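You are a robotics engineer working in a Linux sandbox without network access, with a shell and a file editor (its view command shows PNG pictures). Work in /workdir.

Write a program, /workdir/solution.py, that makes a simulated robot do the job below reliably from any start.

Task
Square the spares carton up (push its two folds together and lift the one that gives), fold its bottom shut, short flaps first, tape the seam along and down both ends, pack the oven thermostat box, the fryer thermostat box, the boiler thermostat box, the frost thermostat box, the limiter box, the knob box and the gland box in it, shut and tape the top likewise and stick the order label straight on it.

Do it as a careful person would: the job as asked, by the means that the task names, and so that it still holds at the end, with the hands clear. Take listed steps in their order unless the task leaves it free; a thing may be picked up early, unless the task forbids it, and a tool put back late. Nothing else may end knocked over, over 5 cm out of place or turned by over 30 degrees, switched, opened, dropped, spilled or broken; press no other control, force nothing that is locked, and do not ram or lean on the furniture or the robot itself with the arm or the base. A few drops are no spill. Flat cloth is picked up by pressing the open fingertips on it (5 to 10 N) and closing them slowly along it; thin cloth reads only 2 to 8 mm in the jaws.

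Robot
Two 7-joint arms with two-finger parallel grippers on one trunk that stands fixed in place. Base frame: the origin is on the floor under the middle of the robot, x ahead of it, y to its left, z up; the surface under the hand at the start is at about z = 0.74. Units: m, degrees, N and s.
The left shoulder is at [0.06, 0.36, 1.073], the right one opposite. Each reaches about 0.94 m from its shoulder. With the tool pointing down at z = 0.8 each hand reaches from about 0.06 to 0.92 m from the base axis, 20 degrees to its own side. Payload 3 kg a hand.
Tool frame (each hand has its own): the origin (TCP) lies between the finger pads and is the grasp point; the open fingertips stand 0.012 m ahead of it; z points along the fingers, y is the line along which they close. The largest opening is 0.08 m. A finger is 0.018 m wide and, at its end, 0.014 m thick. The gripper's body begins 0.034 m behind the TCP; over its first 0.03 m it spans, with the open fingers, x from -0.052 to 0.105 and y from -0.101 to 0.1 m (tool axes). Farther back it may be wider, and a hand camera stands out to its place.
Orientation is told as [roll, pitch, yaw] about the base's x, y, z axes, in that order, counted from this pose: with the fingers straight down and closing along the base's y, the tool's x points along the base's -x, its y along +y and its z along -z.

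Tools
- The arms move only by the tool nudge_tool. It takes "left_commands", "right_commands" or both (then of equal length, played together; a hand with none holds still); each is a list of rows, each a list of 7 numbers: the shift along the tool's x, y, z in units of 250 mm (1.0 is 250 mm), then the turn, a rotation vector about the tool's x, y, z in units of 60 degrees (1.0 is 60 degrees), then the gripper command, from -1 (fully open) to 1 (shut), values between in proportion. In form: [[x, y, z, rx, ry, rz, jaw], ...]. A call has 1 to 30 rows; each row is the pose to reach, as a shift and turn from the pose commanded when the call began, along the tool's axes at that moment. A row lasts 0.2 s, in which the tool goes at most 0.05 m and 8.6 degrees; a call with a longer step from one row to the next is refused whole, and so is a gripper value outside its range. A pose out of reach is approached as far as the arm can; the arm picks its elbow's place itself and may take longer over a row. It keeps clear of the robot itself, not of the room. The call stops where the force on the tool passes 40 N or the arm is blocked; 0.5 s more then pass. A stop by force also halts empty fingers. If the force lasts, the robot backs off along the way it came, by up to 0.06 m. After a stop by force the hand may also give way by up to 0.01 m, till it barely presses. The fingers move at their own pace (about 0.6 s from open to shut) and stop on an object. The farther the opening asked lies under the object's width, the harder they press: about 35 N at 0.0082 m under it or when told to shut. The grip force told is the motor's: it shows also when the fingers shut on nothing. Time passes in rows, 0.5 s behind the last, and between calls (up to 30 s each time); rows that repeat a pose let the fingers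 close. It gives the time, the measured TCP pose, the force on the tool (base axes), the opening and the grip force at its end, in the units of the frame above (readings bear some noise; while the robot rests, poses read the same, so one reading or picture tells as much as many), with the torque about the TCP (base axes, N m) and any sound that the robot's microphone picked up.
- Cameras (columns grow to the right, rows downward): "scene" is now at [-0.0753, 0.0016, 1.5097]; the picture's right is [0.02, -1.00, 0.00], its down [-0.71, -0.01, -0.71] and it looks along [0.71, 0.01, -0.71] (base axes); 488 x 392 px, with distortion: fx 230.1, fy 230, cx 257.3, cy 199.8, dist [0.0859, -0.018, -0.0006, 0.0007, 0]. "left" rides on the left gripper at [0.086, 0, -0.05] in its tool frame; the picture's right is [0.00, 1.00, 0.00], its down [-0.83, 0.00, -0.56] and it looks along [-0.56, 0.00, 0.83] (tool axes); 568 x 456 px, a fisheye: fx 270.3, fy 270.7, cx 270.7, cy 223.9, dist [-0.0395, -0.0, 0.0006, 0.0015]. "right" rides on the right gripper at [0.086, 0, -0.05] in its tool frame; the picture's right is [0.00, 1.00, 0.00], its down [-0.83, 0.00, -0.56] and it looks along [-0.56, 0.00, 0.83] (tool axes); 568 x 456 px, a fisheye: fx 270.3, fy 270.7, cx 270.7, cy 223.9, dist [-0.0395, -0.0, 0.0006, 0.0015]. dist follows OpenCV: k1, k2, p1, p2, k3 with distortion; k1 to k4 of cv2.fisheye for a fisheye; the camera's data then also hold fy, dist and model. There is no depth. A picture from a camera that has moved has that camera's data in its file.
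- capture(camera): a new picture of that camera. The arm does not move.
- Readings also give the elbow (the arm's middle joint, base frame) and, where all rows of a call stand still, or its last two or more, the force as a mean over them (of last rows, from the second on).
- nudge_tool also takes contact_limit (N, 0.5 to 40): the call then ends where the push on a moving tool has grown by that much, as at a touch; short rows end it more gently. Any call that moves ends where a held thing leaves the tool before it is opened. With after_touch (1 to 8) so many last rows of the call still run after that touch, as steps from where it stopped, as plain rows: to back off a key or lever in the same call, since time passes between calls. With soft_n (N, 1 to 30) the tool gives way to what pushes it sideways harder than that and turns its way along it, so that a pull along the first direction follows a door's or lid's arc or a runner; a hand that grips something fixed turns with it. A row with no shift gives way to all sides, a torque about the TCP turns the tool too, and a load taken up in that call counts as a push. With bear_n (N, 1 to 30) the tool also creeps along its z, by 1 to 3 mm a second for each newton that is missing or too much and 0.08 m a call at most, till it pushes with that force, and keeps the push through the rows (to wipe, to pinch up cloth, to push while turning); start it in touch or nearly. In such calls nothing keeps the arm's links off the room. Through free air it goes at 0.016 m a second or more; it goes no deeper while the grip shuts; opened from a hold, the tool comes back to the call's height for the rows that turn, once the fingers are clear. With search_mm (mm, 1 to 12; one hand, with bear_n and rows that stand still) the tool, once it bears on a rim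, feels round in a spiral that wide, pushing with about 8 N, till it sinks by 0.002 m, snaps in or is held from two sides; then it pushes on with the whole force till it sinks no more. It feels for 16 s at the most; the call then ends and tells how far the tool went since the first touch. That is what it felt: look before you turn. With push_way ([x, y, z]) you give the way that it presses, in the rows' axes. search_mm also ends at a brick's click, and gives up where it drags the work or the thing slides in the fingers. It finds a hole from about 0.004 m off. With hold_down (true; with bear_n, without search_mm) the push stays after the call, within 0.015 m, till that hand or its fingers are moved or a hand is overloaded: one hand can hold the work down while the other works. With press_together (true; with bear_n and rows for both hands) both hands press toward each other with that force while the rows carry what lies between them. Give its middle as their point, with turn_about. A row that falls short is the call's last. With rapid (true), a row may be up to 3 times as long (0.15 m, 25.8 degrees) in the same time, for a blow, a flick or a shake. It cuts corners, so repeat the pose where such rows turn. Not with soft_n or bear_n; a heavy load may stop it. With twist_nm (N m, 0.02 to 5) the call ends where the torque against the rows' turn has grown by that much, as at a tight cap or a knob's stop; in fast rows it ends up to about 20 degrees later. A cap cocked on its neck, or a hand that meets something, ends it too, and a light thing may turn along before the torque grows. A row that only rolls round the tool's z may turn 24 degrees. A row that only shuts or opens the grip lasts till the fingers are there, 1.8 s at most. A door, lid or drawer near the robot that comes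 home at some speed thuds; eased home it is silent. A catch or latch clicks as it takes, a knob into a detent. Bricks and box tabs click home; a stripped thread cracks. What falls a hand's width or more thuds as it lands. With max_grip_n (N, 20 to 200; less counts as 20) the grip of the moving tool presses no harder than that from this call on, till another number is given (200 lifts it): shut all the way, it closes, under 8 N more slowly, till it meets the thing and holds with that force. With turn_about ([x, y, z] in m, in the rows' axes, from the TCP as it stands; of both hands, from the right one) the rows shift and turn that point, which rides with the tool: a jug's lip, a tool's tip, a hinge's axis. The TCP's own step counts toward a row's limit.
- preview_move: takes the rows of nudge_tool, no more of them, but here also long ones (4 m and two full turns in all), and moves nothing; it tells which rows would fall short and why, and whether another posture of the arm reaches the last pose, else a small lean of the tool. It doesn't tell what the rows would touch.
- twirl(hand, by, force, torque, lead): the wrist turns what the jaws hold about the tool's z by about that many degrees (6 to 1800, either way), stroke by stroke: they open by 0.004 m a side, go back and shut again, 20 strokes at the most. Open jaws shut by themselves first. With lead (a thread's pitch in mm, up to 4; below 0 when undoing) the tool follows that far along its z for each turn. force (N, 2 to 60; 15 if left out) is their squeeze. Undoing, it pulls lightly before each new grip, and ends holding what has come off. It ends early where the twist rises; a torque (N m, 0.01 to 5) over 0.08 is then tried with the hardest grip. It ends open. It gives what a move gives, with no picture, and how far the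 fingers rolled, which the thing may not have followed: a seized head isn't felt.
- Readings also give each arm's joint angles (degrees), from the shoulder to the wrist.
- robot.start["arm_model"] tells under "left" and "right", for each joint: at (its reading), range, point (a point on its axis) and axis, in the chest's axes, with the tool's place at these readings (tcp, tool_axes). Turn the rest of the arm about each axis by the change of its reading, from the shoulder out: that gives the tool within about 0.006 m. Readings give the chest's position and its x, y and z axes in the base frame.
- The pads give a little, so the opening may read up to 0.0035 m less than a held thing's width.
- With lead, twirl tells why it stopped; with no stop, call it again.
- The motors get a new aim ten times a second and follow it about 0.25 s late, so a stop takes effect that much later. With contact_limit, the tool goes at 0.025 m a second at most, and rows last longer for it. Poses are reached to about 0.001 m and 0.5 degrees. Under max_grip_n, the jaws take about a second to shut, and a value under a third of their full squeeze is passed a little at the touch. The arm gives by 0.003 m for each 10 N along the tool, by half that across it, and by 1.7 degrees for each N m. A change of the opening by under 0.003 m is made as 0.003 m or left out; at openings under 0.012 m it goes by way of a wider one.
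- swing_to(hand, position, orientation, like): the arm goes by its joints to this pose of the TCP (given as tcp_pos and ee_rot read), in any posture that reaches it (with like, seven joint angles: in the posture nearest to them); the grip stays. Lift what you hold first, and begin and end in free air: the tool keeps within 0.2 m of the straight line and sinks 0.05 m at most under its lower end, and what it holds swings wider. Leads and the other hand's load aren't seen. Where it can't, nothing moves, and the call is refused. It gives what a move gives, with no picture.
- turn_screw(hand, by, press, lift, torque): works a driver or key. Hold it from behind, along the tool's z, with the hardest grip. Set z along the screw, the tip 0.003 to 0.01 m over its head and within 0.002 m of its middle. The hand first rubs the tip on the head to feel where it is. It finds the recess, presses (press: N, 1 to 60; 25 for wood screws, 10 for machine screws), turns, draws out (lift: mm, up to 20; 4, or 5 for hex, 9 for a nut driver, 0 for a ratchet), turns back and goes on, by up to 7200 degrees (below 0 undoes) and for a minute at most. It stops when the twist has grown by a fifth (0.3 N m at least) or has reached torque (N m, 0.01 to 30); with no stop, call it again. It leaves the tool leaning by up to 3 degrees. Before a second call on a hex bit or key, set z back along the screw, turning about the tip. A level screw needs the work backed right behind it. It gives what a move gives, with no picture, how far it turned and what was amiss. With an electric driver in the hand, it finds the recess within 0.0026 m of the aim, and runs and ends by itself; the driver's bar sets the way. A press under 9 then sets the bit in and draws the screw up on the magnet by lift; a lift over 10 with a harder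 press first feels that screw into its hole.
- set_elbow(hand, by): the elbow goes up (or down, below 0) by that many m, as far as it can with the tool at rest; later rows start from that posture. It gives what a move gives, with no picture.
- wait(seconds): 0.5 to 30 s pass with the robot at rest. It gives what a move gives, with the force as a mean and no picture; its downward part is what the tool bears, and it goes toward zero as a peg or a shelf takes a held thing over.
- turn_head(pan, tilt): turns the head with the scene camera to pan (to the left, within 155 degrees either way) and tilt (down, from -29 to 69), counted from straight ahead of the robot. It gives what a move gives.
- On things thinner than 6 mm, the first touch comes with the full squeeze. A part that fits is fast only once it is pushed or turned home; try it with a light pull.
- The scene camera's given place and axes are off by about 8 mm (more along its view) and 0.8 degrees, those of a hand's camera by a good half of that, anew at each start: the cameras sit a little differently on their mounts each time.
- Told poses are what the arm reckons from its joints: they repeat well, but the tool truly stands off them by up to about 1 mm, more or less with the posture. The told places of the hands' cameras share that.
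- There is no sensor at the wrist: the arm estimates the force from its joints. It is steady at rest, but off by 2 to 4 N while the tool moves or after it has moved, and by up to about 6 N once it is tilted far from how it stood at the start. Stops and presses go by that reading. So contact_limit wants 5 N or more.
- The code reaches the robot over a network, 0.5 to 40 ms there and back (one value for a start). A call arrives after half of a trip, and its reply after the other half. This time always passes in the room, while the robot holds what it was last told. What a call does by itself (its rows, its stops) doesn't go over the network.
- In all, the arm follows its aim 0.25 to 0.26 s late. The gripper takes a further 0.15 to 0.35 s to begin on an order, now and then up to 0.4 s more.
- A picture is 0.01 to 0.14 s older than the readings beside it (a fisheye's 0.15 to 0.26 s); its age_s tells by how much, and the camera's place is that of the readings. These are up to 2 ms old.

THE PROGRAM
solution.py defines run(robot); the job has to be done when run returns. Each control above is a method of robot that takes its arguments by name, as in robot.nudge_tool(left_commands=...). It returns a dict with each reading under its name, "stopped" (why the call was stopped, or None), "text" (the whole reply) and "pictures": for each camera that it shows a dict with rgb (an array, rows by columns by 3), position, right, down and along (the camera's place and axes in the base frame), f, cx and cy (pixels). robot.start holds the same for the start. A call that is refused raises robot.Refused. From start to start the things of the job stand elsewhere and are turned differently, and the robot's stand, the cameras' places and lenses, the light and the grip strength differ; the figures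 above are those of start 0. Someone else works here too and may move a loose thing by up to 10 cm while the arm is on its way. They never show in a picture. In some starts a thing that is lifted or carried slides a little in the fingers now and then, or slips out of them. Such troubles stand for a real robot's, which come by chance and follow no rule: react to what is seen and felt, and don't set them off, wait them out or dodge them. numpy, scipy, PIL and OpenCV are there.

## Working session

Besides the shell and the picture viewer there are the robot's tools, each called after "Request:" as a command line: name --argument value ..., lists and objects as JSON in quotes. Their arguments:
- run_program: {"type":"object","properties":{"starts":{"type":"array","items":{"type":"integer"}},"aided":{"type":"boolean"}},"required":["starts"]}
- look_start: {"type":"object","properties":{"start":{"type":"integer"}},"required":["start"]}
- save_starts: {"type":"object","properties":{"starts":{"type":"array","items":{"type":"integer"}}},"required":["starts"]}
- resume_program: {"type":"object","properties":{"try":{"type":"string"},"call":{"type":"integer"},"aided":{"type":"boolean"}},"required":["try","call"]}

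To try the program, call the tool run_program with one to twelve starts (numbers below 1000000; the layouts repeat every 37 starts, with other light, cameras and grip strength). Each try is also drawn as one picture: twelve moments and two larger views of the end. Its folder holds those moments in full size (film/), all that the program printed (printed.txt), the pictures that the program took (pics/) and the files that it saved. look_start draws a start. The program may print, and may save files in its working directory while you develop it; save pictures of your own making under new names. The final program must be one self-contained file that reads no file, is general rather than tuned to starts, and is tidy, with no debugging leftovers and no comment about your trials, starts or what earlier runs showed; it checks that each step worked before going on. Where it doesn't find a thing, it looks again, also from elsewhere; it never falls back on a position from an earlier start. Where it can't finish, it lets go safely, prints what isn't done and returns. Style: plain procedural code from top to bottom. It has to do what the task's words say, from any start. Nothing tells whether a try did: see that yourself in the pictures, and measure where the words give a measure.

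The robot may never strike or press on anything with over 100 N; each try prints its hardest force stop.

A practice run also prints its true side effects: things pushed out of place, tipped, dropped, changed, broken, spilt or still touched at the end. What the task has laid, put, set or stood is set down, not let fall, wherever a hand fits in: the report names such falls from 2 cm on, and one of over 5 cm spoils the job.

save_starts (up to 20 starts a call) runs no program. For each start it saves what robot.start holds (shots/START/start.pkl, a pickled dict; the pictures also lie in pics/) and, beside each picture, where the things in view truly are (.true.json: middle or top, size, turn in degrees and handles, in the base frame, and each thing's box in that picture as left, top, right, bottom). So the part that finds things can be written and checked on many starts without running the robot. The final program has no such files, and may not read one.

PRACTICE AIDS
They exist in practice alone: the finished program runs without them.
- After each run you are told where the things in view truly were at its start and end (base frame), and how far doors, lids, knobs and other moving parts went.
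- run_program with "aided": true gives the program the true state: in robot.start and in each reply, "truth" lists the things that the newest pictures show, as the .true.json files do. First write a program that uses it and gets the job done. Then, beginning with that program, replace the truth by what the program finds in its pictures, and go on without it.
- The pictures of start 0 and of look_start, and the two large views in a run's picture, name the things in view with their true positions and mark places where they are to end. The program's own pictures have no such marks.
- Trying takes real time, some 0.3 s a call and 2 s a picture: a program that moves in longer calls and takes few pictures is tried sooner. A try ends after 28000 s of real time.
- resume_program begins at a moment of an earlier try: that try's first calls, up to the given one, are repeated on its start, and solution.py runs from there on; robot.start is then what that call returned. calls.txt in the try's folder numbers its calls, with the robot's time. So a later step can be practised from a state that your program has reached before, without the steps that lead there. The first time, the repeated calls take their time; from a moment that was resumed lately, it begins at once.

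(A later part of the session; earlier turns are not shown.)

```bash
cd /workdir; ls; ls dev
```

```text
dev
pics
runs
shots
solution.py
start0
view
aid.py
base.py
cam.py
core.py
e1.py
e2.py
e3.py
e4.py
e5.py
e6.py
e7.py
e8.py
e9.py
g1.py
g2.py
g3.py
g4.py
gunlib.py
job.py
k1.py
k2.py
k3.py
k4.py
kin.py
l1.py
l2.py
lp.py
main.py
mk.sh
mont.py
off.py
pr.sh
s1.py
s2.py
s3.py
s4.py
s5.py
sq.py
t1.py
t2.py
t3.py
t4.py
v1.py
```

```bash
cd /workdir/dev; cat mk.sh; cat core.py; cat aid.py; cat job.py; cat main.py
```

```text
#!/bin/bash
cd /workdir/dev; cat "$@" > ../solution.py
import cv2
import numpy as np
from scipy.optimize import least_squares
from scipy.spatial.transform import Rotation as Rot

X, Y, Z = np.eye(3)
DOWN = np.diag([-1.0, 1.0, -1.0])  # tool axes with the fingers down, closing along y
SIDE = {'left': 1, 'right': -1}
TABLE = 0.74


class Trouble(Exception):
    """A step did not work and cannot be put right."""


class S:
    """What the robot last told and was last told."""
    robot = reply = None
    aim, jaw, heard = {}, {}, ''


# ---------------------------------------------------------------- geometry

def A(*v):
    return np.array(v, float)


def unit(v):
    return np.asarray(v, float) / np.linalg.norm(v)


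def sin(deg):
    return np.sin(np.radians(deg))


def cos(deg):
    return np.cos(np.radians(deg))


def way(azimuth):
    return A(cos(azimuth), sin(azimuth), 0)


def azimuth(v):
    return np.degrees(np.arctan2(v[1], v[0]))


def near(angle, ref, period=360):
    """The equivalent of angle that lies nearest to ref."""
    return ref + (angle - ref + period / 2) % period - period / 2


def rot(axis, deg):
    return Rot.from_rotvec(unit(axis) * np.radians(deg)).as_matrix()


def at(p, z):
    return A(p[0], p[1], z)


def upright(yaw):
    """Tool axes with the fingers straight down; the camera looks toward this azimuth."""
    return rot(Z, yaw) @ DOWN


def leaning(inward, lean):
    """Tool axes with the fingers lean degrees from straight down toward inward, camera on top."""
    z, x = inward * sin(lean) - Z * cos(lean), inward * cos(lean) + Z * sin(lean)
    return np.column_stack([x, np.cross(z, x), z])


def touching(point, R, across=0.009, along=0.0):
    """The pose that puts an edge or corner of the fingertips on point."""
    return point - R @ A(across, along, 0.012), R


def split(R):
    """Tilt (a rotation vector) and twist (degrees) of a hand."""
    axis = np.cross(-Z, R[:, 2])
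    size = np.linalg.norm(axis)
    tilt = axis / size * np.arctan2(size, -R[2, 2]) if size > 1e-9 else np.zeros(3)
    return tilt, azimuth((Rot.from_rotvec(-tilt).as_matrix() @ R @ DOWN)[:, 0])


# ---------------------------------------------------------------- arms

def pose(hand):
    turn = Rot.from_euler('xyz', S.reply[hand + '_ee_rot'], degrees=True).as_matrix()
    return A(*S.reply[hand + '_tcp_pos']), turn @ DOWN


def lag(hand):
    """How far the tool is held back from where it was sent."""
    return S.aim[hand][0] - pose(hand)[0]


def opening(hand):
    return S.reply[hand + '_opening']


def begin(robot):
    S.robot, S.reply = robot, robot.start
    for hand in SIDE:
        S.aim[hand], S.jaw[hand] = pose(hand), opening(hand)


def play(paths, jaws=None, **options):
    """Run a list of poses (and an opening, or a list of them) per hand. True if they ran to their end."""
    count = len(next(iter(paths.values())))
    widths = {hand: np.broadcast_to((jaws or {}).get(hand, S.jaw[hand]), count) for hand in paths}
    wide = any(Rot.from_matrix(S.aim[hand][1].T @ R).magnitude() > 2.6 for hand in paths for _, R in paths[hand])
    size = 20 if wide else 30
    for first in range(0, count, size):
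        part, rows = slice(first, first + size), {}
        for hand, path in paths.items():
            p0, R0 = S.aim[hand]
            rows[hand + '_commands'] = [
                [*(R0.T @ (p - p0) / 0.25).tolist(), *(Rot.from_matrix(R0.T @ R).as_rotvec(degrees=True) / 60).tolist(),
                 float(np.clip(1 - width / 0.04, -1, 1))] for (p, R), width in zip(path[part], widths[hand][part])]
            S.jaw[hand] = widths[hand][part][-1]
        S.reply = S.robot.nudge_tool(**rows, **options)
        lines = S.reply['text'].split('\n')
        S.heard += ''.join(line for line in lines if line.startswith('heard'))
        short = [hand for hand in paths if any(hand + ' hand out' in line for line in lines)]
        for hand, path in paths.items():
            S.aim[hand] = pose(hand) if S.reply['stopped'] or hand in short else path[part][-1]
        if S.reply['stopped'] or short:
            print('   !!', S.reply['stopped'], [l[:200] for l in lines if ' hand out' in l])  #DEV
            return False
    return True


def go(step=0.04, turn=8, jaws=None, hold=0, options=None, **targets):
    """Move one or both hands through a pose or a list of poses, by step m and turn degrees a row."""
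    targets = {hand: t if isinstance(t, list) else [t] for hand, t in targets.items()}
    paths = {hand: [S.aim[hand]] for hand in targets}
    for leg in zip(*targets.values()):
        legs, rows = {}, 1
        for hand, (p1, R1) in zip(targets, leg):
            p0, R0 = paths[hand][-1]
            (t0, w0), (t1, w1) = split(R0), split(R1)
            w0, w1 = near(w0, -20 * SIDE[hand]), near(w1, -20 * SIDE[hand])
            legs[hand] = np.r_[p0, t0, w0], np.r_[p1, t1, w1]
            rows = max(rows, np.linalg.norm(p1 - p0) / step, (np.degrees(np.linalg.norm(t1 - t0)) + abs(w1 - w0)) / turn)
        for hand, (a, b) in legs.items():
            for v in np.linspace(a, b, int(np.ceil(rows - 1e-6)) + 1)[1:]:
                paths[hand].append((v[:3], Rot.from_rotvec(v[3:6]).as_matrix() @ upright(v[6])))
    return play({hand: path[1:] + path[-1:] * hold for hand, path in paths.items()}, jaws, **(options or {}))


def both(poses, jaw=None, **how):
    """Move both hands through poses(hand)."""
    return go(left=poses('left'), right=poses('right'), jaws=None if jaw is None else dict.fromkeys(SIDE, jaw), **how)


def shifted(hand, by):
    return S.aim[hand][0] + by, S.aim[hand][1]


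def shift(hand, by, **how):
    return go(**{hand: shifted(hand, by)}, **how)


def grip(hand, width, rows=3, **options):
    return play({hand: [S.aim[hand]] * rows}, {hand: width}, **options)


def need(fact, otherwise):
    if not fact:
        raise Trouble(otherwise)


def reach(hand, joints):
    """The tool's pose at these joint angles."""
    model = S.robot.start['arm_model'][hand]
    turns = Rot.from_rotvec(np.radians(joints - A(*model['at']))[:, None] * np.array(model['axis'])).as_matrix()
    R, p = np.eye(3), np.zeros(3)
    for turn, point in zip(turns, np.array(model['point'])):
        R, p = R @ turn, p + R @ (point - turn @ point)
    return R @ model['tcp'] + p + S.robot.start['chest position'], R @ np.array(model['tool_axes']).T


def posture(hand, p, R):
    """Joint angles for a pose with the elbow up and clear of the joints' ends, or None."""
    low, high = np.array(S.robot.start['arm_model'][hand]['range']).T
    side, (tilt, twist) = SIDE[hand], split(R)
    bearing = -side * azimuth(p - A(0.06, side * 0.36, 0))
    guess = A(bearing, 25, 0, 110, -side * np.degrees(tilt[0]), 55, bearing + side * near(twist, -side * 55))

    def error(q):
        p1, R1 = reach(hand, q)
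        cramped = np.maximum(0, 20 - np.minimum(q - low, high - q))
        return np.r_[1000 * (p - p1), 300 * Rot.from_matrix(R @ R1.T).as_rotvec(), 0.01 * q[2], 0.03 * cramped]

    found = least_squares(error, np.clip(guess, low + 4, high - 4), bounds=(low + 3, high - 3), max_nfev=40)
    return found.x if np.linalg.norm(found.fun[:6]) < 1 else None


def settle(hand):
    """Bring the arm back to its usual posture if its elbow has wandered."""
    p, R = S.aim[hand]
    joints = posture(hand, p, R)
    if joints is not None and np.abs(joints - S.reply[hand + '_joint angles']).max() > 35:
        print('   settle', hand, np.round(S.reply[hand + '_joint angles']), np.round(joints))  #DEV
        S.reply = S.robot.swing_to(hand=hand, position=p.tolist(), like=joints.tolist(),
                                   orientation=Rot.from_matrix(R @ DOWN).as_euler('xyz', degrees=True).tolist())
        S.aim[hand] = pose(hand) if S.reply['stopped'] else (p, R)


def picture(camera):
    reply = S.robot.capture(camera=camera)
    record(camera, reply)  #DEV
    return reply['pictures'][camera]


import pickle
LOG, TRUE, TAG = [], {}, ['']
def record(camera, reply):
    t = reply.get('truth') or []
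    if isinstance(t, dict): t = t.get('things', t)
    TRUE.update({x['name']: x for x in t})
    LOG.append({'cam': camera, 'tag': TAG[0], 'pic': reply['pictures'][camera], 'truth': t, 'pose': {h: pose(h) for h in SIDE}, 'open': {h: opening(h) for h in SIDE}})
def dump(): pickle.dump(LOG, open('log.pkl', 'wb'))
def mm(v): return '[' + ' '.join(f'{1000 * x:.0f}' for x in v) + ']'
def qq(): return 'qL' + str(np.round(S.reply['left_joint angles']).astype(int)).replace('  ', ' ') + ' qR' + str(np.round(S.reply['right_joint angles']).astype(int)).replace('  ', ' ')
def angles():
    a = {''.join(w[0] for w in n[14:].split()): t['now'] for n, t in TRUE.items() if n.startswith('spares carton') and 'now' in t}
    a['th'] = a.get('lw') or a.get('rw') or 180 - a.get('bw', 180)
    return a
def st(tag, which='', shoot=True):
    if shoot: TRUE.clear(); TAG[0] = tag; picture('scene')
    g = lambda v: '[' + ' '.join(f'{x:.0f}' for x in v) + ']'
    a = angles(); c = TRUE.get('spares carton inside', {}); f = TRUE.get('spares carton', {})
    print(tag, 'F', g(S.reply['left_ft_force']), g(S.reply['right_ft_force']), 'lag', mm(lag('left')), mm(lag('right')), f"th={a['th']:.0f}",
          ' '.join(f'{k}={a[k]:.0f}' for k in ([n + which + 'f' for n in 'lrfb'] if which else []) if k in a), mm(c.get('top', [])), c.get('yaw'), 'tilt', f.get('tilt'), S.heard.replace('heard: ', ' '))
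    S.heard = ''
def true_flat():
    c = TRUE['spares carton inside']; u = way(c['yaw'])
    return at(A(*c['top']) + 0.045 * np.cross(Z, u) + 0.085 * u, 0), c['yaw']
def true_carton():
    c = TRUE['spares carton inside']; up = 1 if c['top'][2] > 0.85 else -1; u = way(c['yaw']); n = up * np.cross(Z, u); th = angles()['th'] or 90
    return at(A(*c['top']) - 0.085 * n + 0.085 * (cos(th) * u + sin(th) * n), 0), c['yaw'], th

# ---------------------------------------------------------------- the carton

LONG, WIDE, CARD = 0.120, 0.085, 0.004  # half the inside length and width; thickness
BOTTOM_UP, TOP_UP = 0.929, 0.847  # height of the shut upper face, either way up


def inward(hand):
    return -SIDE[hand] * Y


def stand_back(spot):
    """Both hands rise and go to the sides of the spot, looking at it."""
    def path(hand):
        p, R = S.aim[hand]
        rest = at(spot, 1.0) - 0.33 * inward(hand)
        high = max(p[2], 1.0)
        return [(at(p, high), R), (at(rest, high), leaning(inward(hand), 78)), (rest, leaning(inward(hand), 78))]
    both(path, jaw=0.08)
    for hand in SIDE:
        settle(hand)


def clasp(axis, most):
    """Close both hands in along the axis (left to right) until they press firmly on what is between them."""
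    for _ in range(int(most / 0.002)):
        if (lag('left') - lag('right')) @ axis > 0.008:
            return True
        both(lambda hand: shifted(hand, SIDE[hand] * 0.002 * axis), hold=1)
    return False


def carry(legs, step=0.012, turn=4):
    """Move both hands as one body; a leg is the place of their middle and their turn from now."""
    middle = (S.aim['left'][0] + S.aim['right'][0]) / 2
    return both(lambda hand: [(p + T @ (S.aim[hand][0] - middle), T @ S.aim[hand][1]) for p, T in legs], step=step, turn=turn)


def square_up(middle, yaw, spot):
    """Push the folds together, lift the right one, open the tube to its stop and stand it bottom up."""
    u = way(yaw)
    corner = at(middle, TABLE + CARD) + 0.035 * u

    def fingers(opened, rocked, down, leans, push):
        left = corner + (2 * LONG - down) * (-u * cos(rocked) + Z * sin(rocked)) + min(down, CARD) * (-u * sin(rocked) - Z * cos(rocked))
        right = corner + 2 * WIDE * (u * cos(opened - rocked) + Z * sin(opened - rocked))
        squeeze = unit(right - left) * push
        return {'left': touching(left + squeeze, leaning(u, leans[0])), 'right': touching(right - squeeze, leaning(-u, leans[1]))}

    def at_folds(push, z):
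        return lambda hand: (fingers(2, 0, 0, (11, 11), push)[hand][0] + z * Z, leaning(SIDE[hand] * u, 11))

    both(at_folds(-0.015, 0.12), jaw=0.03)
    for hand in SIDE:
        settle(hand)
    print(qq())  #DEV
    both(lambda hand: [at_folds(-0.008, 0.02)(hand), at_folds(-0.008, 0)(hand)], step=0.02, hold=1)
    both(at_folds(0.01, 0), step=0.004, hold=1)
    st('push')  #DEV
    stages = [fingers(*stage) for stage in (
        (8, 0, 0, (11, 11), 0.01), (20, 0, 0, (11, 11), 0.01), (30, 3, 0, (11, 11), 0.004), (40, 10, 0, (15, 11), 0.003),
        (50, 16, 0, (20, 15), 0.002), (60, 22, 0, (27, 20), 0.001), (75, 32, 0, (40, 25), 0), (90, 43, 0, (56, 30), 0),
        (105, 54, 0.025, (68, 38), 0), (118, 63, 0.055, (77, 45), 0), (128, 69, 0.075, (82, 52), 0), (135, 72, 0.081, (82, 60), 0))]
    for part in (stages[:4], stages[4:8], stages[8:]):
        both(lambda hand: [stage[hand] for stage in part], step=0.008, turn=4)
        st('open'); print(TRUE.get('spares carton', {}).get('centre'), qq())  #DEV
    need(clasp(u, 0.02), 'the carton did not open between the hands')
    st('clasp')  #DEV
    held = (S.aim['left'][0] + S.aim['right'][0]) / 2
    straight, over = rot(Z, -90 - yaw), at(spot, 0.975) - 0.04 * X
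    carry([(at(held, 0.95), np.eye(3)), (over, straight)])
    st('lifted'); print(qq())  #DEV
    carry([(over, rot(Y, roll)) for roll in (30, 60, 90)])
    st('rolled'); print(qq())  #DEV
    carry([(at(over, 0.895), np.eye(3))])
    st('down')  #DEV
    both(lambda hand: shifted(hand, -0.04 * inward(hand)), step=0.005)
    both(lambda hand: shifted(hand, -0.03 * inward(hand) + 0.04 * Z), step=0.01)
    st('free', 't')  #DEV

def run(robot):
    begin(robot); u = -Y
    for k in range(4):
        both(lambda hand: shifted(hand, SIDE[hand] * 0.002 * u), hold=1); st(f'in{k}'); print(angles()['th'])
    for k in range(6):
        both(lambda hand: shifted(hand, -SIDE[hand] * 0.005 * u), hold=1); st(f'out{k}'); print(angles()['th'])
    for k in range(5):
        both(lambda hand: shifted(hand, SIDE[hand] * 0.0065 * u), hold=1); st(f'in{k}'); print(angles()['th'])
```

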